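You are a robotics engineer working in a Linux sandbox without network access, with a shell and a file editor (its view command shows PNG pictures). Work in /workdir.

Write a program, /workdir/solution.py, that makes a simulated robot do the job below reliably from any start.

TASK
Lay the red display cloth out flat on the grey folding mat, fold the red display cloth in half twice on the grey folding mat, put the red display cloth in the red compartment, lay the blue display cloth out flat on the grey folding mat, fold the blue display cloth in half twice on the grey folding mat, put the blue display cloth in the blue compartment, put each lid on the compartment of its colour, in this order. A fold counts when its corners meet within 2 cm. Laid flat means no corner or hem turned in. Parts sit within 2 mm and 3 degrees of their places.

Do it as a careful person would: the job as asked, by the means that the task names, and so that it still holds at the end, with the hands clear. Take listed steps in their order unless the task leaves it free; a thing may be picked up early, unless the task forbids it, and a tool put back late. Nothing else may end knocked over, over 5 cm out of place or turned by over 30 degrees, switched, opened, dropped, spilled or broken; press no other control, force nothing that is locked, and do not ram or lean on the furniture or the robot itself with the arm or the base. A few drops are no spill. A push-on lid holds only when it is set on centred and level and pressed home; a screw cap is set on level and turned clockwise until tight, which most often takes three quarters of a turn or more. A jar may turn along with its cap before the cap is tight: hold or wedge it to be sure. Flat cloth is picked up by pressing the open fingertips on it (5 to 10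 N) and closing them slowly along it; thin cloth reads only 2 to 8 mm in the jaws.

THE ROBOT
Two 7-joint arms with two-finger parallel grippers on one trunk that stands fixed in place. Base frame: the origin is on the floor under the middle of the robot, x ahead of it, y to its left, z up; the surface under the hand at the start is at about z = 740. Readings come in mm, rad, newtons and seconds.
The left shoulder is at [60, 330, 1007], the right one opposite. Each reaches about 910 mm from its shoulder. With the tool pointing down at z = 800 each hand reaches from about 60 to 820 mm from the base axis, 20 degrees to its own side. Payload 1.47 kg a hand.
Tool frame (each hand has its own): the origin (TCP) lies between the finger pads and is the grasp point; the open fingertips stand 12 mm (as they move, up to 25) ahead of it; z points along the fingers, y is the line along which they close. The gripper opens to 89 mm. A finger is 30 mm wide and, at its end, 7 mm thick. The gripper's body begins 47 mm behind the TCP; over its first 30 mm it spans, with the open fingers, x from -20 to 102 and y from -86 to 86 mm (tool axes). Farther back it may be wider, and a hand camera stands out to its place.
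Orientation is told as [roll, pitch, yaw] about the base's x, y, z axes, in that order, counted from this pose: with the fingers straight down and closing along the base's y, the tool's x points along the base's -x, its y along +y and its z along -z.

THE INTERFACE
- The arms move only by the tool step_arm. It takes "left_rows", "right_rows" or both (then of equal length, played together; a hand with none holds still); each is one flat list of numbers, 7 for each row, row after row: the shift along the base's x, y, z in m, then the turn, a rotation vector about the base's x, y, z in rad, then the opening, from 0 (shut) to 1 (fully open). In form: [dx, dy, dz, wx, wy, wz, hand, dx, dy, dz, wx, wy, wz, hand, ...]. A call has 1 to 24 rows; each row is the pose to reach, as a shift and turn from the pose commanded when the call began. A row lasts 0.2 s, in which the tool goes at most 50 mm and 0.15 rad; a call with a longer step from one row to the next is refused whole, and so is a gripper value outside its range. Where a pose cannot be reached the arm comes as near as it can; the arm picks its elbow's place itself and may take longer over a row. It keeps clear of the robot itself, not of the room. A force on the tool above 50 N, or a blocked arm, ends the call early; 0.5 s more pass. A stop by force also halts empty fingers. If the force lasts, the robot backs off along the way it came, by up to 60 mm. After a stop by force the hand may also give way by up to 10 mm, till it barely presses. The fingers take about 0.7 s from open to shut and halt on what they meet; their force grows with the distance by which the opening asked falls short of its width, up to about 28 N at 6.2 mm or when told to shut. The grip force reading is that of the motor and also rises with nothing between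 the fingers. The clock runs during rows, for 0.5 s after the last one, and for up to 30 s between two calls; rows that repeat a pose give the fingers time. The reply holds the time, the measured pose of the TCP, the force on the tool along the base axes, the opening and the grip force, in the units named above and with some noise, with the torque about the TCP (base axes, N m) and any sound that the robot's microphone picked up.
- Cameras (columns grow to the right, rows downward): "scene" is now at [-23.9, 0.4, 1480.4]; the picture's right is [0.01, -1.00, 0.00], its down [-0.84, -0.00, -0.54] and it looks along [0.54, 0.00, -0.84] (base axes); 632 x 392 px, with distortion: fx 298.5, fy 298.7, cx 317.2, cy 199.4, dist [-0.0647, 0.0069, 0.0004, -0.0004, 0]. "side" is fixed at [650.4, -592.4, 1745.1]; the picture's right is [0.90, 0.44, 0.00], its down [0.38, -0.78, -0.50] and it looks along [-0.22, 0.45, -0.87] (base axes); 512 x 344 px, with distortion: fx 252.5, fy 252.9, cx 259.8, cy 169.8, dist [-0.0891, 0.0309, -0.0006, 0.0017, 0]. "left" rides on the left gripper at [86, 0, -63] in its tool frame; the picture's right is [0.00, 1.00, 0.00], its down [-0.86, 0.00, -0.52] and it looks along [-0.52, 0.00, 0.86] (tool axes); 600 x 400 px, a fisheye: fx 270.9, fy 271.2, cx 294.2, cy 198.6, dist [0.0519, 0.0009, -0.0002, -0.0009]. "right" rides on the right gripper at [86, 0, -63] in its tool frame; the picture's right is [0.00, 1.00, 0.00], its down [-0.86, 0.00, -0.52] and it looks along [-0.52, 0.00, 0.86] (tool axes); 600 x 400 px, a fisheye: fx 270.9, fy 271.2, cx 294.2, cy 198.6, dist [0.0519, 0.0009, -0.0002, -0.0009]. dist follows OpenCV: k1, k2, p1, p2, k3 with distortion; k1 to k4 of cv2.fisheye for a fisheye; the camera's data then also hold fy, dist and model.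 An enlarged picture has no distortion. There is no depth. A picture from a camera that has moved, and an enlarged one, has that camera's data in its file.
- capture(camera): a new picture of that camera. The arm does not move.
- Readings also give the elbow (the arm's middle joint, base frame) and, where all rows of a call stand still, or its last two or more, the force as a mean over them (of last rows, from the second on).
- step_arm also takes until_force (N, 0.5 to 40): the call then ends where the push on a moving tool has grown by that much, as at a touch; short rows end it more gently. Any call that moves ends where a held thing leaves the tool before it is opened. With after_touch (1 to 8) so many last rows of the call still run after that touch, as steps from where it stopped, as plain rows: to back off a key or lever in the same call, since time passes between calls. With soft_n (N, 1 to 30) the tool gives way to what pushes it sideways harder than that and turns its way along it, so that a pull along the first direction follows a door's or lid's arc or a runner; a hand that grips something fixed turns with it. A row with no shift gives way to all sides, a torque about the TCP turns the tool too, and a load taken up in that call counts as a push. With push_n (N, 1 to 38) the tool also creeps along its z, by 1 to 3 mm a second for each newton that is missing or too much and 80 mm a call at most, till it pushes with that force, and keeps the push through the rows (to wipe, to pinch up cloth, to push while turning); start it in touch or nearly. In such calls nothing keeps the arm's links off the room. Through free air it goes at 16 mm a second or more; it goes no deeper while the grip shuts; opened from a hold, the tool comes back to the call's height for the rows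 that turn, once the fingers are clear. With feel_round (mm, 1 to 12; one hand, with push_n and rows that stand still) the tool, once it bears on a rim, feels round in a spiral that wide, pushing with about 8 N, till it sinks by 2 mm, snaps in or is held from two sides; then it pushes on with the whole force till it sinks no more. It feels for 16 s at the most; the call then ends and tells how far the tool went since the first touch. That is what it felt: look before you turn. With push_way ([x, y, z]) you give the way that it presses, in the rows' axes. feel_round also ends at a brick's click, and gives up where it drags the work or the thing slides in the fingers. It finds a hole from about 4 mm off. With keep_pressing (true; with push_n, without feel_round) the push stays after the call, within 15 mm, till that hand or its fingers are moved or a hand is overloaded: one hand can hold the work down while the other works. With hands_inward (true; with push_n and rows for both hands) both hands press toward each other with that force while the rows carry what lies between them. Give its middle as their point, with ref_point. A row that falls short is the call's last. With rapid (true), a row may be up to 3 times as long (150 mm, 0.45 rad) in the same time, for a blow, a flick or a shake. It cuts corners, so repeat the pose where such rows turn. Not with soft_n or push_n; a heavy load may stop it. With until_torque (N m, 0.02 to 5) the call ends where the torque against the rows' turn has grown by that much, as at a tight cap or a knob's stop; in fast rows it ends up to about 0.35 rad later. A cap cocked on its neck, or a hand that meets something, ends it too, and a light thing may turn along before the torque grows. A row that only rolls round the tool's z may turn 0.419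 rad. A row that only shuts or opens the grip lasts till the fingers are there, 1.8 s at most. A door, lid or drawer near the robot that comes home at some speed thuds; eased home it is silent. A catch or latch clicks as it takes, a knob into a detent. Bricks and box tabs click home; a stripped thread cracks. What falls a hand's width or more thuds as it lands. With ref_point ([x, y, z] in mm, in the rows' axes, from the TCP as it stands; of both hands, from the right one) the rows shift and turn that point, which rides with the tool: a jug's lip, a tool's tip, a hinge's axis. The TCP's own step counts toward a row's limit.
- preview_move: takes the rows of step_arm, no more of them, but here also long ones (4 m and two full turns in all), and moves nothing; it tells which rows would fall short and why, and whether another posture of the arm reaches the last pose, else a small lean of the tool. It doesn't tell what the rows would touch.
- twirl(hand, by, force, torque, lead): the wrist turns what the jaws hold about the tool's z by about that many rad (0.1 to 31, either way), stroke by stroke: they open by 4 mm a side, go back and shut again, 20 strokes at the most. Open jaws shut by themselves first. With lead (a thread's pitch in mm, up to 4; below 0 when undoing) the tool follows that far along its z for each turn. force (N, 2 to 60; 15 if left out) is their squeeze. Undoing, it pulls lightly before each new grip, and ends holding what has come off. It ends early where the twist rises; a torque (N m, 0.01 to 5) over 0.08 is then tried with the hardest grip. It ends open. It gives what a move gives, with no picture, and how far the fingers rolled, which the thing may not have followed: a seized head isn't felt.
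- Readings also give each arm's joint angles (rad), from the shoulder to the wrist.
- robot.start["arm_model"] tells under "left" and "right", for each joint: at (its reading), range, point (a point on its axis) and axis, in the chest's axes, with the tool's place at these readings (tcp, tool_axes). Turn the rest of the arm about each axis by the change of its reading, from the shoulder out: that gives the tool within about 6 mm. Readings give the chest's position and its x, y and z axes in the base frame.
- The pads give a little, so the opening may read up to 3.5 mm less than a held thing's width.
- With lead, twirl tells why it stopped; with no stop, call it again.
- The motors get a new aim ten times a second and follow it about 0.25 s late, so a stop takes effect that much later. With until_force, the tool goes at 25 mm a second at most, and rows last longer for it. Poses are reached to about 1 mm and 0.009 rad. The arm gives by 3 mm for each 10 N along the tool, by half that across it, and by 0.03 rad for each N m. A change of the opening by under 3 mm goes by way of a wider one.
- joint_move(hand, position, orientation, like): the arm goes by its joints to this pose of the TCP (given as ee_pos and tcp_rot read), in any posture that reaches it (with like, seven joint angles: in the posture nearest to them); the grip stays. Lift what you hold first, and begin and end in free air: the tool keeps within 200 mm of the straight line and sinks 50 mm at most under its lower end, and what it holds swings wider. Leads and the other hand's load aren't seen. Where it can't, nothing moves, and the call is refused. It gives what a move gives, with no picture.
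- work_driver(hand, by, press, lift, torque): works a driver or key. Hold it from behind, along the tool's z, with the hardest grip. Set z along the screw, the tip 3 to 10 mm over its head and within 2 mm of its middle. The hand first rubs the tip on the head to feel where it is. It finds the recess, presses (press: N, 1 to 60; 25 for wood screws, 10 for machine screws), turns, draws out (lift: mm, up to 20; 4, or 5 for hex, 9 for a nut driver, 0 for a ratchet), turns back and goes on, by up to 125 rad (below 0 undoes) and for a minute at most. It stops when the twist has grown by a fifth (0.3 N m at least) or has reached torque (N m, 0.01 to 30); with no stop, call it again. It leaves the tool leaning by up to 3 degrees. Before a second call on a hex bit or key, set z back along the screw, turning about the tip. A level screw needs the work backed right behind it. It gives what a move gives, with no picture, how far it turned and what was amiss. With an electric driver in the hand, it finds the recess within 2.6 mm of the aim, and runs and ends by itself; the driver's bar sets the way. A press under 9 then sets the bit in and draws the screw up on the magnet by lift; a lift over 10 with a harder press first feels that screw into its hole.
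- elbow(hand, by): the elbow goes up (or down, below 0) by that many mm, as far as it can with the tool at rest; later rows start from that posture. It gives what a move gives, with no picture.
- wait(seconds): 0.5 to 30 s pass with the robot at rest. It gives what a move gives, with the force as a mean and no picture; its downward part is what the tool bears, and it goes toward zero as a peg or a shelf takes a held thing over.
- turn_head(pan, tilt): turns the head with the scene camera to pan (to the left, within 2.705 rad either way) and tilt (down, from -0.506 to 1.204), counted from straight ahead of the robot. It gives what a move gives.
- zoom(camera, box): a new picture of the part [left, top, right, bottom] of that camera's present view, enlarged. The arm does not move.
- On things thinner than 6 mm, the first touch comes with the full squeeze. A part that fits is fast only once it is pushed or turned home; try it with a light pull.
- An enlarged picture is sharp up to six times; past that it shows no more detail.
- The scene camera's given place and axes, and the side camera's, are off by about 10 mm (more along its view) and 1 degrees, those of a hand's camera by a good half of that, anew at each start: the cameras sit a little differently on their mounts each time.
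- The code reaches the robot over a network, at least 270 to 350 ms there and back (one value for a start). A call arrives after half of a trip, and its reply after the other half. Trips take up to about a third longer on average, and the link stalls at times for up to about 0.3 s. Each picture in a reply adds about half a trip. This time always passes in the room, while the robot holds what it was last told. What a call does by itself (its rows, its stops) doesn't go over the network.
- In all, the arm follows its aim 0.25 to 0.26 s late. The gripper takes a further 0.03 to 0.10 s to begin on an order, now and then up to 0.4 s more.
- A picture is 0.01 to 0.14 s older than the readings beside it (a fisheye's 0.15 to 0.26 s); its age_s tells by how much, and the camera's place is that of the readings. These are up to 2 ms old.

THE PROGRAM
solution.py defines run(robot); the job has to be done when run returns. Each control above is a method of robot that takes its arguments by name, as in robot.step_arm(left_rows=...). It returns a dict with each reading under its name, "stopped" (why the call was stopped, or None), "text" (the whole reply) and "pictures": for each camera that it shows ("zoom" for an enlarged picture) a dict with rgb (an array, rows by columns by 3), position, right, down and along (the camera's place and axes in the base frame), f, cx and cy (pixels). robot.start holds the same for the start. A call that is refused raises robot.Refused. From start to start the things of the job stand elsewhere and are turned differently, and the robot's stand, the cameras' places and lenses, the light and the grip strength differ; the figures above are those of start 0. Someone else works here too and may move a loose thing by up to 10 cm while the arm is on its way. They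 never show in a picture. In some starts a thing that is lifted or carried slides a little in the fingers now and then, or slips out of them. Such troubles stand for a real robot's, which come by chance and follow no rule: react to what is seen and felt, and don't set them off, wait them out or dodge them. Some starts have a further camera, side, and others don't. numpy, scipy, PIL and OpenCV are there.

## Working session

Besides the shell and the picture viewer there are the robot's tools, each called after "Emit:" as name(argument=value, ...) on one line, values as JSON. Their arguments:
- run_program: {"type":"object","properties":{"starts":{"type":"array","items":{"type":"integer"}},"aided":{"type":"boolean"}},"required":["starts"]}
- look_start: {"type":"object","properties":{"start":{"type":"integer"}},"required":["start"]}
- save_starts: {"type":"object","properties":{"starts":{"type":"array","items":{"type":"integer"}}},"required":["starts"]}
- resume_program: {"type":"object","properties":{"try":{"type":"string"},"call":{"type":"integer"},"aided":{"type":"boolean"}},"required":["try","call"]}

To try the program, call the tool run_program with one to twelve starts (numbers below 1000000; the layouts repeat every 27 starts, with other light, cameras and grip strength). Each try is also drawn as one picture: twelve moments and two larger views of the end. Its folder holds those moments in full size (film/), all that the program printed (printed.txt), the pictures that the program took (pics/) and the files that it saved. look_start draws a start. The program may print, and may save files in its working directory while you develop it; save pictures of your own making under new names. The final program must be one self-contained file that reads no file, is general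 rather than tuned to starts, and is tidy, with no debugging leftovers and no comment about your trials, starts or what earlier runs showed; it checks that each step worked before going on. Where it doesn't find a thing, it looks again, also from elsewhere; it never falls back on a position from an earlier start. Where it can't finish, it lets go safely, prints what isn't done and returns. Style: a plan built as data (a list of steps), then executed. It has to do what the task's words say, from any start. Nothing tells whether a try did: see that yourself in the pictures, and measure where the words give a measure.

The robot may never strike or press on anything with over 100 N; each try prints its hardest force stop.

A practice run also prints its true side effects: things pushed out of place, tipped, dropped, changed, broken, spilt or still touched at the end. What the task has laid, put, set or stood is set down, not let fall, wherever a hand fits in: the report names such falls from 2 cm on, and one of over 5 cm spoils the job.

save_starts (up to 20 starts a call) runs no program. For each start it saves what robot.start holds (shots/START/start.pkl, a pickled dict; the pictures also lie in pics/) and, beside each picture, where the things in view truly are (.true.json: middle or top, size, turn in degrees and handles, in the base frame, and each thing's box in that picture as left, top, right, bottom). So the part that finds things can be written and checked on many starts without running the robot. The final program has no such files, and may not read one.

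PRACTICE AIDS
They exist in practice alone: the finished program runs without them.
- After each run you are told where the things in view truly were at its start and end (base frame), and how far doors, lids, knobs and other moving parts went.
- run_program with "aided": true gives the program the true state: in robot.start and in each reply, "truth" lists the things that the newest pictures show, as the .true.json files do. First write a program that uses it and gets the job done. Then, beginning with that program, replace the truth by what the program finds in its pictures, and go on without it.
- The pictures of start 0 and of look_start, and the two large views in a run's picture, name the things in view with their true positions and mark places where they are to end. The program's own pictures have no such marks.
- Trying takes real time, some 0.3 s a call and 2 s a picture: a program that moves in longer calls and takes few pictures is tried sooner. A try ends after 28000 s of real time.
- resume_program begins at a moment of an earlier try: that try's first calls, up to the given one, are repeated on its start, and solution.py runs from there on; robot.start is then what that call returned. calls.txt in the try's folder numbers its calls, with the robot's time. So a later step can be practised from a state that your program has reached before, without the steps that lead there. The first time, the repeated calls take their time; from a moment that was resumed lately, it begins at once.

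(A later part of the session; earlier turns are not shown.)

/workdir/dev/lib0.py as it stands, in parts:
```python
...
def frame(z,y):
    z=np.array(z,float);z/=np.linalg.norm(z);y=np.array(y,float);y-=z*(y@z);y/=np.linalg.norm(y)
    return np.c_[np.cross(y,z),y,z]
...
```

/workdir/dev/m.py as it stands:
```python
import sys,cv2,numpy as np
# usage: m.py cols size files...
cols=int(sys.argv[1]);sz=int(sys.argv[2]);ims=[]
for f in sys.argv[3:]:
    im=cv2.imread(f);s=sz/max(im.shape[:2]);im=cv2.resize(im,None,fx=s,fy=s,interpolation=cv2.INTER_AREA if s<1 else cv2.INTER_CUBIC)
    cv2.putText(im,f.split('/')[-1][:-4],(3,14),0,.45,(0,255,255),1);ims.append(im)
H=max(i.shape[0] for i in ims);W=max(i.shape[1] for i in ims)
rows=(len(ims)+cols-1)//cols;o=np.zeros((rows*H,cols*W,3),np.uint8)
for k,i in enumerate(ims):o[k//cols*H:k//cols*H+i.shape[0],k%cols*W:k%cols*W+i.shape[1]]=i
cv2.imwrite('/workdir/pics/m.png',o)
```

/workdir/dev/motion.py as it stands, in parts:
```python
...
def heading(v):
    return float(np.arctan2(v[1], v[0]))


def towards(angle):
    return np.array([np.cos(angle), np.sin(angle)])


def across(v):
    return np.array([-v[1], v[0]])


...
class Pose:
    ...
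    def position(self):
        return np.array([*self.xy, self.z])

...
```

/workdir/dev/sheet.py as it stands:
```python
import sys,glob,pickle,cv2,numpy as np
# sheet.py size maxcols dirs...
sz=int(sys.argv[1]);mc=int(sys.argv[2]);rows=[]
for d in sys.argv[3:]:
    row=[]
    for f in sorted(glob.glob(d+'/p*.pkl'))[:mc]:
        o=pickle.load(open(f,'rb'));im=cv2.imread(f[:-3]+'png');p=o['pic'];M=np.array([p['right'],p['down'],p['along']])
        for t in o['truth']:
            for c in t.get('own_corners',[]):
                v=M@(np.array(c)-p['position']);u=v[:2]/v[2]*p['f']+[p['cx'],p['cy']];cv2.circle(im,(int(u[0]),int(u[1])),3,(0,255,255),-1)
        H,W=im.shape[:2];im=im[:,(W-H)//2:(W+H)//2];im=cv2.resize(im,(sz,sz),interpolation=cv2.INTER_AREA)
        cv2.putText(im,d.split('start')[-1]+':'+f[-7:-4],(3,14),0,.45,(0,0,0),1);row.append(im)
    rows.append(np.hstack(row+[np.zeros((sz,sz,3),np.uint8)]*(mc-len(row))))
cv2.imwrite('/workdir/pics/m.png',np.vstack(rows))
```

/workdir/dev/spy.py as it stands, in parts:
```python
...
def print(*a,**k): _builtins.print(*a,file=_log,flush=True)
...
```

```bash
cd /workdir; python3 dev/sheet.py 200 8 runs/005_start{0,1,2,3,4,5} ; cp pics/m.png pics/m1.png; python3 dev/m.py 2 640 start0/pics/000_scene.png start0/pics/000_side.png start0/pics/000_left.png start0/pics/000_right.png; python3 -c "
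import pickle
s=pickle.load(open('shots/0/start.pkl','rb'))
print(s.keys())
for c,p in s['pictures'].items(): print(c,{k:v for k,v in p.items() if k!='rgb'})
print(s['arm_model']['right'])
"; cat shots/0/pics/*scene.true.json | head -c 3000
```

```text
dict_keys(['stopped', 'text', 'time_s', 'left_ee_pos', 'left_tcp_rot', 'left_ft_force', 'left_ft_torque', 'left_grip_width', 'left_grasp_force', 'left_joint angles', 'left_elbow', 'right_ee_pos', 'right_tcp_rot', 'right_ft_force', 'right_ft_torque', 'right_grip_width', 'right_grasp_force', 'right_joint angles', 'right_elbow', 'chest position', 'chest axes', 'head pan, tilt', 'pictures', 'arm_model'])
scene {'position': array([-2.3900e+01,  4.0000e-01,  1.4804e+03]), 'right': array([ 0.0056, -1.    ,  0.    ]), 'down': array([-0.8397, -0.0047, -0.543 ]), 'along': array([ 0.543 ,  0.003 , -0.8397]), 'f': 298.5, 'cx': 317.2, 'cy': 199.4, 'fy': 298.7, 'dist': array([-0.0647,  0.0069,  0.0004, -0.0004,  0.    ]), 'model': 'radial', 'age_s': 0.113}
right {'position': array([ 295.1,  -84.7, 1136.7]), 'right': array([-5.e-04,  1.e+00, -1.e-03]), 'down': array([0.8564, 0.001 , 0.5163]), 'along': array([ 5.163e-01, -6.000e-04, -8.564e-01]), 'f': 270.9, 'cx': 294.2, 'cy': 198.6, 'fy': 271.2, 'dist': array([ 0.0519,  0.0009, -0.0002, -0.0009]), 'model': 'fisheye', 'age_s': 0.199}
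left {'position': array([ 304.3,  246.2, 1157.4]), 'right': array([-9.e-04,  1.e+00, -7.e-04]), 'down': array([0.8566, 0.001 , 0.516 ]), 'along': array([ 5.160e-01, -2.000e-04, -8.566e-01]), 'f': 270.9, 'cx': 294.2, 'cy': 198.6, 'fy': 271.2, 'dist': array([ 0.0519,  0.0009, -0.0002, -0.0009]), 'model': 'fisheye', 'age_s': 0.244}
side {'position': array([ 650.4, -592.4, 1745.1]), 'right': array([0.899, 0.438, 0.   ]), 'down': array([ 0.3793, -0.7785, -0.5001]), 'along': array([-0.2191,  0.4496, -0.866 ]), 'f': 252.5, 'cx': 259.8, 'cy': 169.8, 'fy': 252.9, 'dist': array([-0.0891,  0.0309, -0.0006,  0.0017,  0.    ]), 'model': 'radial', 'age_s': 0.127}
{'at': [0.80128, -0.25429, -0.13125, 1.99683, -0.03368, 1.39696, -2.46126], 'range': [[-3.05433, 3.05433], [-2.02458, 2.05949], [-3.05433, 3.05433], [-0.05236, 3.15905], [-3.05433, 3.05433], [-1.65806, 3.10669], [-3.05433, 3.05433]], 'point': [[60.0, -330.0, 0.0], [60.0, -330.0, 0.0], [8.7, -382.9, 283.6], [48.7, -351.5, 296.7], [323.1, -133.0, 313.8], [323.1, -133.0, 313.8], [382.2, -85.2, 216.8]], 'axis': [[0.0, 0.0, 1.0], [-0.7183, 0.6957, 0.0], [-0.175, -0.1807, 0.9678], [-0.624, 0.7808, 0.0329], [0.7659, 0.6193, -0.1728], [-0.6288, 0.7776, -0.0002], [0.0002, -0.0001, -1.0]], 'slides': [False, False, False, False, False, False, False], 'tcp': [382.2, -85.2, 67.0], 'tool_axes': [[-1.0, 0.0002, -0.0002], [0.0002, 1.0, -0.0001], [0.0002, -0.0001, -1.0]]}
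{"time_s": 0.0, "things": [{"name": "red display cloth", "centre": [363.0, 347.0, 761.0], "corners": [[281.0, 377.0, 742.0], [406.0, 251.0, 743.0], [430.0, 311.0, 747.0], [360.0, 446.0, 762.0]], "top_z": 806.0, "own_corners": [[402.0, 351.0, 743.0], [421.0, 288.0, 744.0], [406.0, 251.0, 743.0], [281.0, 377.0, 742.0]], "lies_open": 0.24, "box": [152, 207, 228, 257]}, {"name": "grey folding mat", "top": [440.0, 86.0, 742.0], "size": [330.0, 400.0], "yaw": -90.0}, {"name": "red compartment", "top": [337.0, -197.0, 746.0], "size": [164.0, 164.0], "yaw": -90.0}, {"name": "blue display cloth", "centre": [593.0, 396.0, 760.0], "corners": [[538.0, 342.0, 752.0], [622.0, 350.0, 767.0], [686.0, 464.0, 745.0], [584.0, 476.0, 759.0]], "top_z": 800.0, "own_corners": [[571.0, 419.0, 741.0], [584.0, 476.0, 759.0], [686.0, 464.0, 745.0], [531.0, 369.0, 760.0]], "lies_open": 0.22, "box": [164, 138, 211, 178]}, {"name": "blue compartment", "top": [513.0, -197.0, 746.0], "size": [164.0, 164.0], "yaw": -90.0}, {"name": "red box lid", "centre": [592.0, -411.0, 756.0], "size": [173.0, 173.0, 32.0], "yaw": 166.0, "tilt": 0, "foot_top_z": [740.0, 772.0], "box": [417, 137, 474, 189]}, {"name": "blue box lid", "centre": [346.0, -426.0, 756.0], "size": [173.0, 173.0, 32.0], "yaw": -175.0, "tilt": 0, "foot_top_z": [740.0, 772.0], "box": [433, 201, 515, 265]}, {"name": "cloth box", "centre": [425.0, -197.0, 762.0], "size": [176.0, 352.0, 44.0], "yaw": -90.0, "tilt": 0, "foot_top_z": [740.0, 784.0], "box": [351, 151, 433, 268]}]}
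```

View /workdir/pics/m.png

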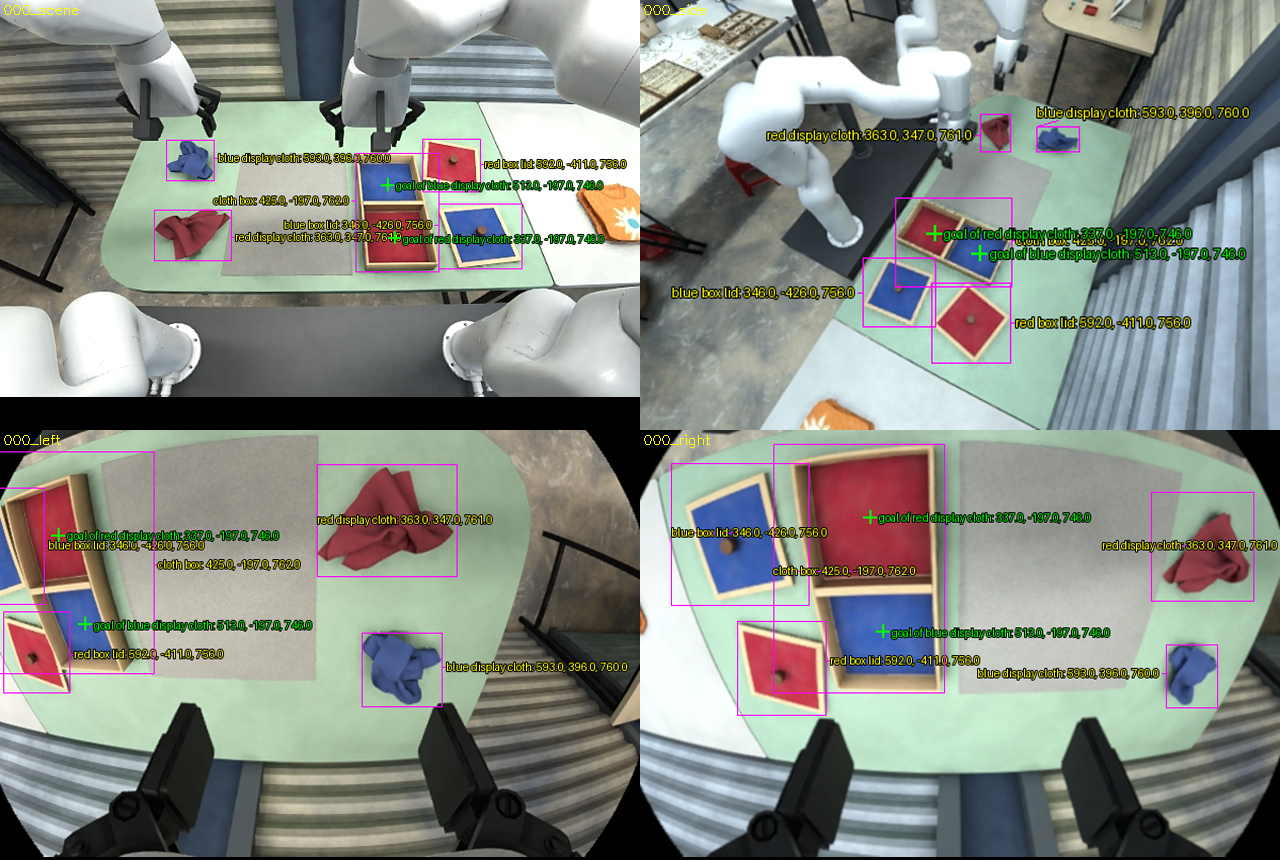

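View /workdir/pics/m1.png

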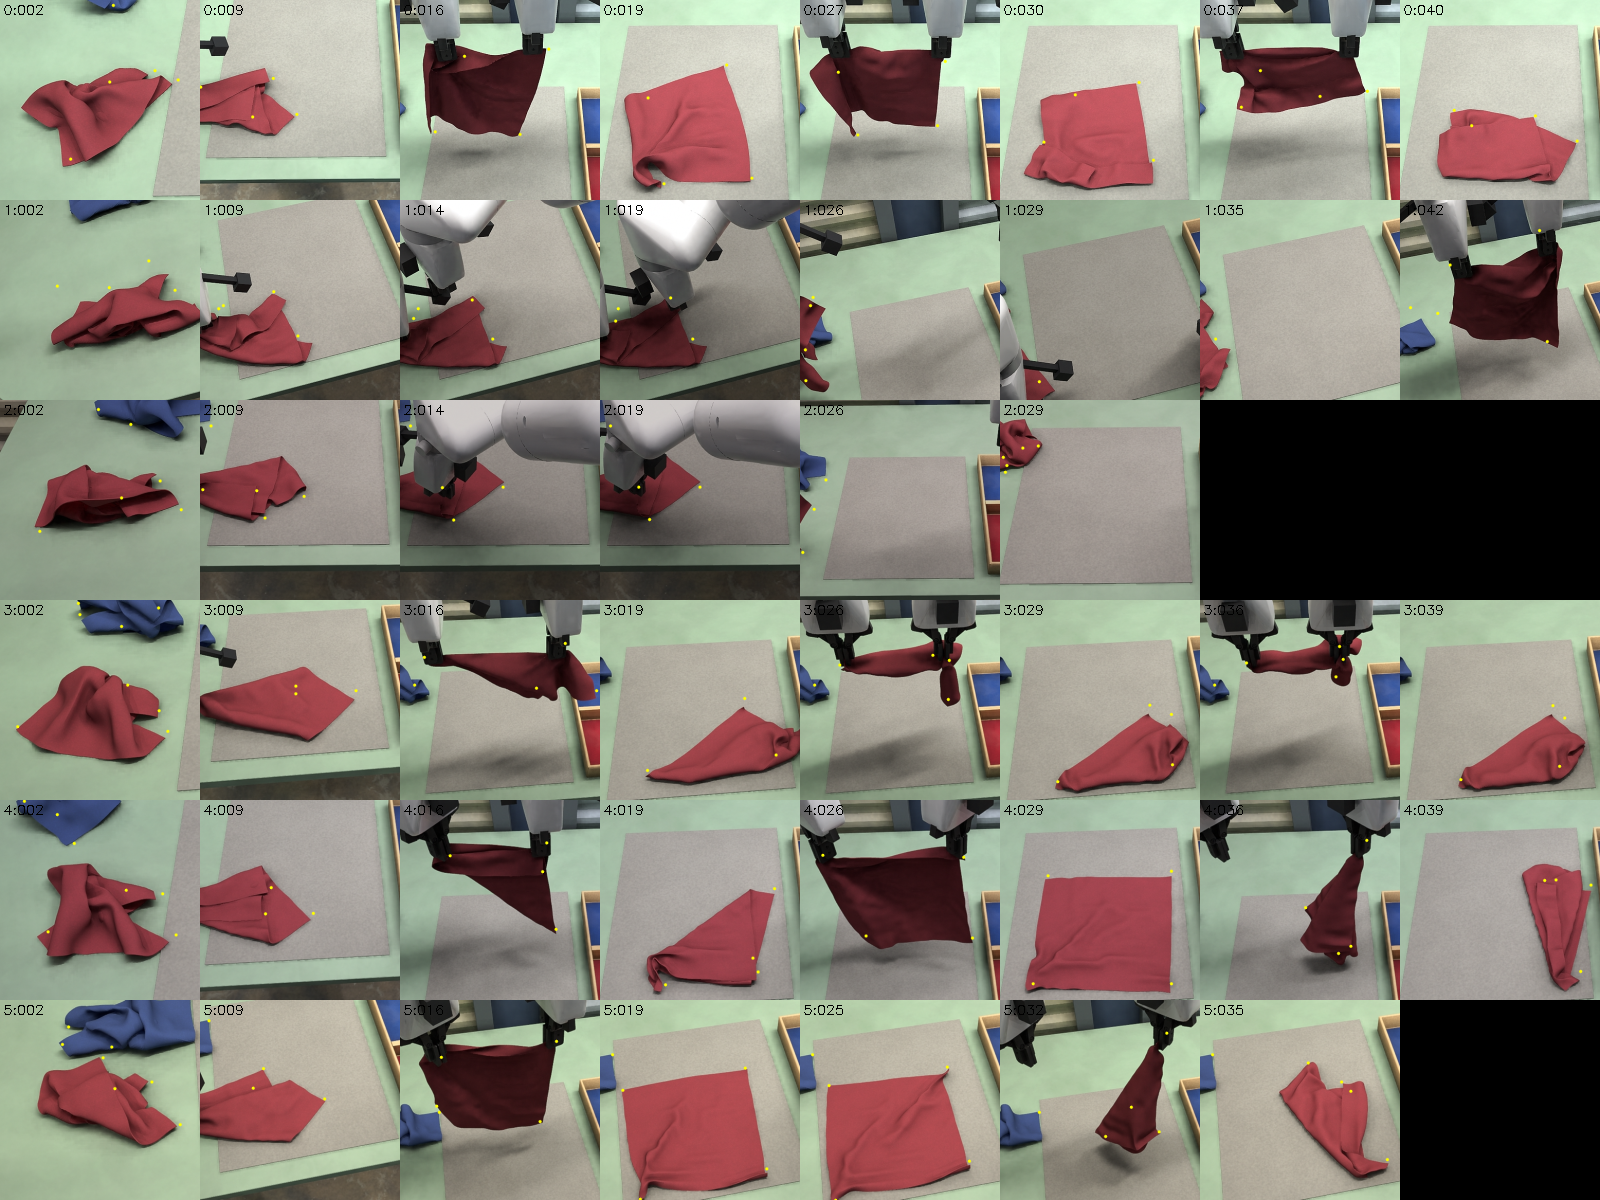

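```bash
cd /workdir; cat > dev/vision.py <<'EOF'


# ---------------------------------------------------------------- seeing

class Spot:
    """A place on the table with a direction."""

    def __init__(self, x, y, yaw):
        self.xy, self.yaw = np.array([x, y], float), float(yaw)
        self.axes = np.array([towards(yaw), across(towards(yaw))])

    def at(self, local):
        return self.xy + np.asarray(local, float) @ self.axes

    def local(self, xy):
        return (xy - self.xy) @ self.axes.T

    def numbers(self):
        return np.array([*self.xy, self.yaw])


def lifted(xy, z):
    xy = np.asarray(xy, float)
    return np.concatenate([xy, np.broadcast_to(z, xy.shape[:-1])[..., None]], axis=-1)


class View:
    """A picture with the place of its camera. mount corrects that place: a shift and a turn in the camera's axes."""

    def __init__(self, picture, mount=np.zeros(6)):
        self.picture = picture
        axes = np.array([picture["right"], picture["down"], picture["along"]])
        self.position = picture["position"] + mount[:3] @ axes
        self.axes = Rotation.from_rotvec(mount[3:]).as_matrix() @ axes
        self.focal = np.array([picture["f"], picture.get("fy", picture["f"])])
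        self.centre = np.array([picture["cx"], picture["cy"]])
        self.fisheye = picture.get("model") == "fisheye"
        self.distortion = np.array(picture.get("dist", np.zeros(5)), float)

    def pixels(self, points):
        seen = (points - self.position) @ self.axes.T
        flat = seen[..., :2] / np.maximum(seen[..., 2:], 1.0)
        radius = np.linalg.norm(flat, axis=-1, keepdims=True) + 1e-9
        if self.fisheye:
            angle = np.arctan(radius)
            bent = flat / radius * angle * np.polyval([*self.distortion[::-1], 1], angle ** 2)
        else:
            k1, k2, p1, p2, k3 = self.distortion
            square = np.minimum(radius, 1.6) ** 2
            bent = flat * (np.polyval([k3, k2, k1, 1], square) + 2 * flat @ [[p2], [p1]]) + square * [p2, p1]
        return bent * self.focal + self.centre

    def colours(self, points):
        """The colours seen at a grid of points; black outside the picture."""
        pixels = np.clip(self.pixels(points), -9, 9999).astype(np.float32)
        return Colours(cv2.remap(self.picture["rgb"].astype(np.float32), pixels, None, cv2.INTER_LINEAR))

    def rays(self, points):
        return (points - self.position) @ self.axes.T

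    def hits(self, rays, z):
        """Where rays given in the camera's axes meet the level z."""
        ways = rays @ self.axes
        return self.position[:2] + ways[:, :2] * ((z - self.position[2]) / ways[:, 2])[:, None]


class Colours:
    """Colour ratios, which hardly depend on the light, and the materials they stand for."""

    def __init__(self, rgb):
        red, green, blue = np.moveaxis(np.log(rgb + 4), -1, 0)
        self.lit = rgb.max(axis=-1) > 28
        self.greenness = green - (red + blue) / 2
        self.warmth = red - green
        self.tint = {"red": red - green, "blue": blue - red}
        self.shows = {"red": self.lit & (red - green > 0.42) & (blue - green > -0.13),
                      "blue": self.lit & (blue - red > 0.34) & (blue - green > 0.17)}
        self.wood = self.lit & (red - green > 0.04) & (blue - green < -0.13) & (red - blue > 0.27)
        self.table = self.lit & (self.greenness > 0.07) & (red - green < -0.02) & (blue - green < -0.02)


class TopView:
    """A view redrawn from straight above, true to scale at the level z."""

    def __init__(self, view, middle, half, z, grain):
        steps = np.arange(-half, half, grain)
        self.grain = grain
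        self.xy = np.stack(np.meshgrid(middle[0] + steps, middle[1] + steps), axis=-1)
        self.colours = view.colours(lifted(self.xy, z))

    def disc(self, radius):
        return cv2.getStructuringElement(cv2.MORPH_ELLIPSE, (2 * max(round(radius / self.grain), 1) + 1,) * 2)

    def patches(self, colour, least_area=4000):
        """The patches of a colour, each as its outline and the mask of a band round it."""
        mask = cv2.medianBlur(self.colours.shows[colour].astype(np.uint8), 3)
        for contour in cv2.findContours(mask, cv2.RETR_EXTERNAL, cv2.CHAIN_APPROX_NONE)[0]:
            if cv2.contourArea(contour) * self.grain ** 2 >= least_area:
                filled = cv2.drawContours(np.zeros_like(mask), [contour], 0, 1, cv2.FILLED)
                band = cv2.dilate(filled, self.disc(10)) > cv2.dilate(filled, self.disc(3))
                yield self.xy[contour[::-1, 0, 1], contour[::-1, 0, 0]], band


def enclosing(outline):
    """The smallest rectangle round the points: its spot and its sides."""
    middle, sides, degrees = cv2.minAreaRect(outline.astype(np.float32))
    return Spot(*middle, np.radians(degrees)), np.array(sides)


class Edges:
    """Points measured on the outline of an upright block that is expected at a spot."""

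    def __init__(self, view, spot, block, reach):
        self.view = view
        offsets = np.linspace(-reach - 3, reach + 3, int(4 * reach) + 13)
        found, self.tried = [], 0
        for normal, distance, places in block.sides():
            z = block.foot if spot.local(view.position[:2]) @ normal > distance else block.top
            grid = ((places[:, None] + np.arange(-4, 5))[..., None, None] * across(normal)
                    + (distance + offsets)[:, None] * normal)
            colours = view.colours(lifted(spot.at(grid), z).reshape(-1, len(offsets), 3))
            profiles = block.outward_rise(colours).reshape(grid.shape[:3]).mean(axis=1)
            slopes = gaussian_filter1d(profiles, 2.5, axis=1, order=1, mode="nearest")
            lit = colours.lit.reshape(grid.shape[:3]).all(axis=1)
            self.tried += len(places)
            for place, profile, slope, visible in zip(places, profiles, slopes, lit):
                k = 6 + np.argmax(slope[6:-6])
                bend = 2 * slope[k] - slope[k - 1] - slope[k + 1]
                if visible[k - 6:k + 7].all() and profile[k + 6] - profile[k - 6] > block.contrast and bend > 0:
                    offset = offsets[k] + 0.25 * np.clip((slope[k + 1] - slope[k - 1]) / bend, -2, 2)
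                    point = lifted(spot.at(place * across(normal) + (distance + offset) * normal), z)
                    found.append([*view.rays(point), z, *normal, distance])
        found = np.reshape(found, (-1, 7))
        self.rays, self.z, self.normals, self.distances = found[:, :3], found[:, 3], found[:, 4:6], found[:, 6]

    def misses(self, spot, view=None):
        """How far outside the outline each point lies if the block stands at the spot."""
        points = spot.local((view or self.view).hits(self.rays, self.z))
        return (points * self.normals).sum(axis=1) - self.distances


class Block:
    """An upright rectangular thing, and the colour measure that rises on crossing its outline outward."""

    def __init__(self, size, foot, top, outward_rise, contrast):
        self.size, self.foot, self.top = np.array(size, float), foot, top
        self.outward_rise, self.contrast = outward_rise, contrast

    def sides(self):
        for normal in np.array([[1.0, 0], [0, 1], [-1, 0], [0, -1]]):
            half = abs(across(normal) @ self.size) / 2 - 12
            yield normal, abs(normal @ self.size) / 2, np.linspace(-half, half, int(half / 5))

    def fit(self, view, spot, reaches=(20, 8, 3)):
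        """The spot that suits the view best, and the share of the outline that is seen there."""
        for reach in reaches:
            edges = Edges(view, spot, self, reach)
            if len(edges.z) < 12:
                return spot, 0.0
            first = np.array([*spot.numbers(), 0.0])
            best = least_squares(lambda v: np.r_[edges.misses(Spot(*v[:3])) - v[3], (v - first) * [.01, .01, 1, .5]],
                                 first, loss="cauchy", f_scale=reach / 5, x_scale=[1, 1, 0.01, 1]).x
            spot = Spot(*best[:3])
        return spot, np.sum(np.abs(edges.misses(spot) - np.clip(best[3], -1.5, 1.5)) < 1.5) / edges.tried


MAT = Block(MAT_SIZE, MAT_Z, MAT_Z, lambda colours: colours.greenness.clip(-0.05, 0.25), 0.04)
BOX = Block(BOX_SIZE, TABLE_Z, BOX_TOP, lambda colours: -colours.warmth.clip(-0.25, 0.3), 0.08)


def lid_inlay(colour, z):
    return Block((INLAY_SIDE, INLAY_SIDE), z, z, lambda colours: -colours.tint[colour], 0.3)


def find_mat(view):
    """The grey rectangle that has green table all round it."""
    top = TopView(view, (600, 0), 700, MAT_Z, 5)
    table = top.colours.table.astype(np.float32)
    grey = (top.colours.lit & ~top.colours.table & (np.abs(top.colours.warmth) < 0.15)).astype(np.float32)
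    cells = np.stack(np.meshgrid(*[np.arange(-300, 301, top.grain)] * 2), axis=-1)
    options = []
    for yaw in np.radians(np.arange(-42, 43, 6)):
        beyond = (np.abs(Spot(0, 0, yaw).local(cells)) - MAT.size / 2).max(axis=-1)
        inside, border = ((beyond > -40) & (beyond < 0)).astype(np.float32), ((beyond > 0) & (beyond < 25)).astype(np.float32)
        score = cv2.filter2D(grey, -1, inside / inside.sum()) * cv2.filter2D(table, -1, border / border.sum())
        options.append((score.max(), *top.xy.reshape(-1, 2)[score.argmax()], yaw))
    spot, seen = MAT.fit(view, Spot(*max(options)[1:]), (25, 12))
    return spot if max(options)[0] > 0.3 else None


def framed_squares(top, colour):
    """The spots of the patches that have wood round them: lids and compartments."""
    for outline, band in top.patches(colour):
        spot, sides = enclosing(outline)
        if top.colours.wood[band].mean() > 0.35 and 70 < sides.min() and sides.max() < 230:
            yield spot


def find_box(view, near):
    top = TopView(view, near, 520, BOX_FLOOR + 15, 2)
    options = []
    for red, blue in product(*(framed_squares(top, colour) for colour in COLOURS)):
        if abs(np.linalg.norm(blue.xy - red.xy) - BOX_SIZE[0] / 2) < 40:
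            options.append(BOX.fit(view, Spot(*(red.xy + blue.xy) / 2, heading(blue.xy - red.xy)), (28, 14, 7, 3)))
    return max(options, key=lambda option: option[1], default=(None, 0.0))
EOF
cat > dev/head.py <<'EOF'
"""Flattens, folds and boxes two display cloths, then puts the lids on their compartments.

Lengths are in mm and angles in rad, in the robot's base frame.
"""
from itertools import combinations, permutations, product

import cv2
import numpy as np
from scipy.ndimage import gaussian_filter1d
from scipy.optimize import least_squares
from scipy.spatial.transform import Rotation

COLOURS = ("red", "blue")
TABLE_Z = 740.0
MAT_SIZE, MAT_Z = (400.0, 330.0), TABLE_Z + 2
BOX_SIZE, BOX_FLOOR, BOX_TOP = (352.0, 176.0), TABLE_Z + 6, TABLE_Z + 44
COMPARTMENT_SIDE = 164.0
INLAY_SIDE = 149.0
CLOTH_SIDE = 250.0

EOF
sed -i '1,5d' dev/motion.py; head -5 dev/motion.py
cat > dev/t1.py <<'EOF'
import pickle,json,glob,time
exec(open('dev/head.py').read()+open('dev/motion.py').read()+open('dev/vision.py').read())
np.set_printoptions(precision=1,suppress=True,linewidth=200)
for s in range(40):
    st=pickle.load(open(f'shots/{s}/start.pkl','rb'));T={}
    for f in glob.glob(f'shots/{s}/pics/*.true.json'):
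        for t in json.load(open(f))['things']:T[t['name']]=t
    m=np.array(T['grey folding mat']['top'][:2]);b=np.array(T['cloth box']['centre'][:2]);line=f'{s:2d}'
    for c in('scene','right'):
        v=View(st['pictures'][c]);t=time.time();sp=find_mat(v);t1=time.time()
        line+=f' | {c} mat '+('None' if sp is None else f'{sp.xy-m} {np.degrees(sp.yaw):.1f}')
        sp,seen=find_box(v,m)
        line+=' box '+('None' if sp is None else f'{sp.xy-b} {np.degrees(sp.yaw):.1f} {seen:.2f}')
    print(line,'%.2f %.2f'%(t1-t,time.time()-t1))
EOF
python3 dev/t1.py
```

```text
HANDS = ("left", "right")
SIDE = {"left": 1.0, "right": -1.0}
FULL_OPENING = 89.0
ROW_TIME = 0.2
ROW_TURN = 0.14
 0 | scene mat [-2.5  7.2] 0.9 box [20.4  1.7] 0.7 0.76 | right mat [0.1 2.4] 0.2 box [0.9 1.2] 0.3 0.97 0.15 0.16
 1 | scene mat [-23.7 -19.6] 1.0 box [-16.7 -15.8] 1.4 0.64 | right mat [125.   -5.6] -0.1 box [  34. -166.] -186.1 0.11 0.15 0.15
 2 | scene mat [15.7  0.8] 0.3 box None | right mat [-4.8  5.2] -0.2 box [-6.2  3.1] -0.4 0.80 0.16 0.10
 3 | scene mat [-17.3   4. ] -1.2 box [-22.6  10.3] -0.7 0.52 | right mat [ -5.2 -12.4] 0.3 box [ 2.  -0.6] 0.2 0.71 0.17 0.16
 4 | scene mat [-10.4   5.3] -0.8 box [-14.4  -0.4] -0.7 0.90 | right mat [-5.7 -9.8] -0.4 box [-6.2 -3.4] -0.4 0.83 0.16 0.24
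 5 | scene mat [-1.5  1.1] -0.7 box [-8.7 -2.4] -1.0 0.63 | right mat [-3.6  6.7] -0.2 box [-2.2  8. ] 0.4 0.84 0.15 0.10
 6 | scene mat [-1.3 -1.3] 0.1 box None | right mat [-8.2  2.1] 0.3 box [-4.2  5.3] 0.3 0.84 0.15 0.10Traceback (most recent call last):
  File "/workdir/dev/t1.py", line 8, in <module>
    m=np.array(T['grey folding mat']['top'][:2]);b=np.array(T['cloth box']['centre'][:2]);line=f'{s:2d}'
                                                            ~^^^^^^^^^^^^^
KeyError: 'cloth box'
```

```bash
cd /workdir; sed -i "s/b=np.array(T\['cloth box'\]\['centre'\]\[:2\])/b=m+[-15,-283]/" dev/t1.py; python3 dev/t1.py | cut -c1-130
```

```text
 0 | scene mat [-2.5  7.2] 0.9 box [20.4  1.7] 0.7 0.76 | right mat [0.1 2.4] 0.2 box [0.9 1.2] 0.3 0.97 0.16 0.15
 1 | scene mat [-23.7 -19.6] 1.0 box [-16.7 -15.8] 1.4 0.64 | right mat [125.   -5.6] -0.1 box [  34. -166.] -186.1 0.11 0.15 0.17
 2 | scene mat [15.7  0.8] 0.3 box None | right mat [-4.8  5.2] -0.2 box [-6.2  3.1] -0.4 0.80 0.16 0.09
 3 | scene mat [-17.3   4. ] -1.2 box [-22.6  10.3] -0.7 0.52 | right mat [ -5.2 -12.4] 0.3 box [ 2.  -0.6] 0.2 0.71 0.16 0.17
 4 | scene mat [-10.4   5.3] -0.8 box [-14.4  -0.4] -0.7 0.90 | right mat [-5.7 -9.8] -0.4 box [-6.2 -3.4] -0.4 0.83 0.16 0.26
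 5 | scene mat [-1.5  1.1] -0.7 box [-8.7 -2.4] -1.0 0.63 | right mat [-3.6  6.7] -0.2 box [-2.2  8. ] 0.4 0.84 0.16 0.10
 6 | scene mat [-1.3 -1.3] 0.1 box None | right mat [-8.2  2.1] 0.3 box [-4.2  5.3] 0.3 0.84 0.22 0.12
 7 | scene mat [-15.1 -26.3] -1.1 box [-15.7 -27.7] -1.5 0.87 | right mat [-26.8 -30. ] 0.4 box [-102.6 -113.6] -90.7 0.35 0.17 0.
 8 | scene mat [2.8 5.5] 0.9 box None | right mat [ -0.3 -10. ] -0.3 box [ -2.3 -10.9] -0.4 0.84 0.19 0.13
 9 | scene mat [-0.3  0.8] -0.4 box None | right mat [3.4 9.1] -0.2 box [1.5 7.5] -0.1 0.95 0.17 0.10
10 | scene mat [ 35.4 -13.1] -0.7 box [ -47.2 -115.7] -90.3 0.07 | right mat [1.7 4.7] -0.6 box [-78.4 -87.3] -90.5 0.49 0.17 0.17
11 | scene mat [-4.3 14. ] 0.8 box [-66.7 -85.7] -83.2 0.29 | right mat [-8.2  1.7] 0.1 box [-86.9 -65.7] -88.8 0.22 0.18 0.17
12 | scene mat [13.1 11.9] -1.0 box [ 6.1 10.2] -1.0 0.72 | right mat [-3.7  2. ] 0.6 box [-1.5  3.1] 0.5 0.88 0.15 0.16
13 | scene mat [17.7 -0.3] -0.2 box [17.5  1.1] -0.5 0.96 | right mat [ -4.7 -12.7] -0.9 box [-10.7  -2.1] -0.8 0.72 0.15 0.14
14 | scene mat [-11.4  16.3] 0.7 box [-8.5 17.3] 0.7 0.23 | right mat [ 1.4 13.3] 0.7 box [ 1.9 10. ] 0.4 0.93 0.15 0.16
15 | scene mat [30.4 -3. ] -0.0 box [31.3 -1. ] -0.8 0.91 | right mat [-5.8 -1.2] 0.4 box [-2.6 -4.7] 0.3 0.84 0.15 0.10
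16 | scene mat [ -1.9 -15.3] -0.2 box None | right mat [-7.7 -7. ] 0.4 box [-77.8 -88.9] -91.5 0.00 0.17 0.10
17 | scene mat [20.4 -9.4] 0.8 box [ -65.9 -114.7] -92.3 0.27 | right mat [ 3.4 -3.8] -0.5 box [1.  0.1] -0.3 0.73 0.15 0.15
18 | scene mat [-31.5  -5.1] 0.2 box [-23.   -2.9] 0.4 0.84 | right mat [-5.5 -1.2] -0.6 box [-9.5  1.4] -0.7 0.72 0.16 0.15
19 | scene mat [-4.9 15.7] -0.0 box [-5.1 12. ] 0.0 0.73 | right mat [-9.7  2.4] 1.1 box [-9.3  2.5] 1.0 0.67 0.16 0.25
20 | scene mat [10.6 11.9] 0.0 box [ 7.5 10.9] -0.1 0.63 | right mat [-3.4 -5.9] -0.0 box [ 75.3 -91.3] 89.5 0.38 0.16 0.28
21 | scene mat [ 9.5 -8.4] -1.2 box [27.7 -8.7] -1.2 0.80 | right mat [-7.2 -0.9] -0.0 box [-8.9  3.8] 0.0 0.81 0.16 0.23
22 | scene mat [-29.6   4.7] -0.6 box [-25.   13.1] -0.1 0.00 | right mat [145.   5.] -0.3 box [  81.9 -225.6] 196.2 0.00 0.16 0.1
23 | scene mat [-6.8 -7.2] 0.6 box [ 2.5 -4.5] 0.6 0.82 | right mat [-12.1   3.3] -0.1 box [-8.9  8.8] 0.2 0.76 0.16 0.10
24 | scene mat [ 3.6 -5.2] 0.9 box [ 10.1 -10.5] 0.4 0.87 | right mat [120.   -3.1] -0.5 box None 0.16 0.04
25 | scene mat [ -8.1 -15. ] 0.1 box [ 145.9 -116.3] 121.5 0.23 | right mat [ 5.  -9.5] -0.5 box [ 0.6 -8.9] -0.5 0.81 0.16 0.10
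26 | scene mat [ 2.4 -0.4] -0.8 box None | right mat [-5.2  5.7] 0.5 box [-3.3  9. ] 0.4 0.77 0.16 0.10
27 | scene mat [-9.3 22.8] -0.1 box [-8.  24.6] 0.1 0.84 | right mat [ 2.  10.7] -0.7 box [-2.5  7.7] -0.6 0.95 0.17 0.21
28 | scene mat [-17.5 -20.5] -0.3 box [-17.7 -19.3] -0.5 0.69 | right mat [ 0.7 -0.7] -0.5 box [-5.4  2.9] -0.5 0.12 0.16 0.15
29 | scene mat [ -5.4 -11.6] 0.2 box None | right mat [-1.8 -3.9] -0.3 box [-8.7 -2.8] -0.2 0.61 0.16 0.10
30 | scene mat [4.1 8.4] -0.2 box None | right mat [ 4.7 -0.8] -0.6 box [ 3.8 -5.5] -0.5 0.95 0.15 0.14
31 | scene mat [0.6 1.3] -0.3 box [-3.1  0.6] -0.2 0.73 | right mat [1.8 2.7] 0.5 box [-1.8  5.8] 0.5 0.70 0.15 0.26
32 | scene mat [8.2 1.2] -0.1 box [8.8 4.4] -0.1 0.30 | right mat [115.    0.3] 0.1 box None 0.15 0.04
33 | scene mat [9.2 0.8] 0.3 box None | right mat [  1.9 -10. ] -0.2 box [ 4.7 -2.1] -0.3 0.84 0.15 0.16
34 | scene mat [7.9 7.3] 0.2 box [ -60.1 -105.8] -82.0 0.20 | right mat [6.1 4.9] 0.2 box [7.7 3.5] -0.2 0.96 0.15 0.19
35 | scene mat [15.3 -2.9] -0.7 box None | right mat [ 1.7 -2.4] -0.6 box [-1.4 -2.1] -0.5 0.90 0.15 0.09
36 | scene mat [-13.9   5.1] 0.2 box [-11.3  12.5] 0.3 0.46 | right mat [ 0.7 -2.1] 0.1 box [ 0.5 -7.2] 0.2 0.86 0.15 0.09
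37 | scene mat [-6.8  7. ] 0.4 box None | right mat [ -3.1 -11.7] -0.2 box [-3.1 -1.2] -0.1 0.53 0.15 0.09
38 | scene mat [-7.6 27.9] -0.1 box None | right mat [ 2.4 -2.6] -0.1 box [-0.9 -2.6] -0.2 0.91 0.15 0.11
39 | scene mat [17.5 -2. ] 0.0 box [ -46.5 -104.9] -85.6 0.41 | right mat [ 0.5 10.9] 0.2 box [-2.9  4.7] 0.0 0.71 0.16 0.16
```

```bash
cd /workdir; cat > dev/t2.py <<'EOF'
import pickle,json,glob,time,sys
exec(open('dev/head.py').read()+open('dev/motion.py').read()+open('dev/vision.py').read())
ims=[]
for a in sys.argv[1:]:
    s,c=a.split(':');st=pickle.load(open(f'shots/{s}/start.pkl','rb'));T={}
    for f in glob.glob(f'shots/{s}/pics/*.true.json'):
        for t in json.load(open(f))['things']:T[t['name']]=t
    m=np.array(T['grey folding mat']['top'][:2]);v=View(st['pictures'][c])
    top=TopView(v,m+[0,-350],400,760,2);px=v.pixels(lifted(top.xy,760)).astype(np.float32)
    im=cv2.remap(v.picture['rgb'],px,None,1)[:,:,::-1];C=top.colours;k=np.full_like(im,128)
    k[C.table]=(0,200,0);k[C.wood]=(0,220,255);k[C.shows['red']]=(0,0,255);k[C.shows['blue']]=(255,0,0);k[~C.lit]=0
    ims.append(np.hstack([im,k]))
cv2.imwrite('pics/m.png',np.vstack([np.hstack(ims[i:i+2]) for i in range(0,len(ims),2)]))
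EOF
python3 dev/t2.py 2:scene 6:scene 10:right 22:scene 28:right 14:scene
```

```text
(no output)
```

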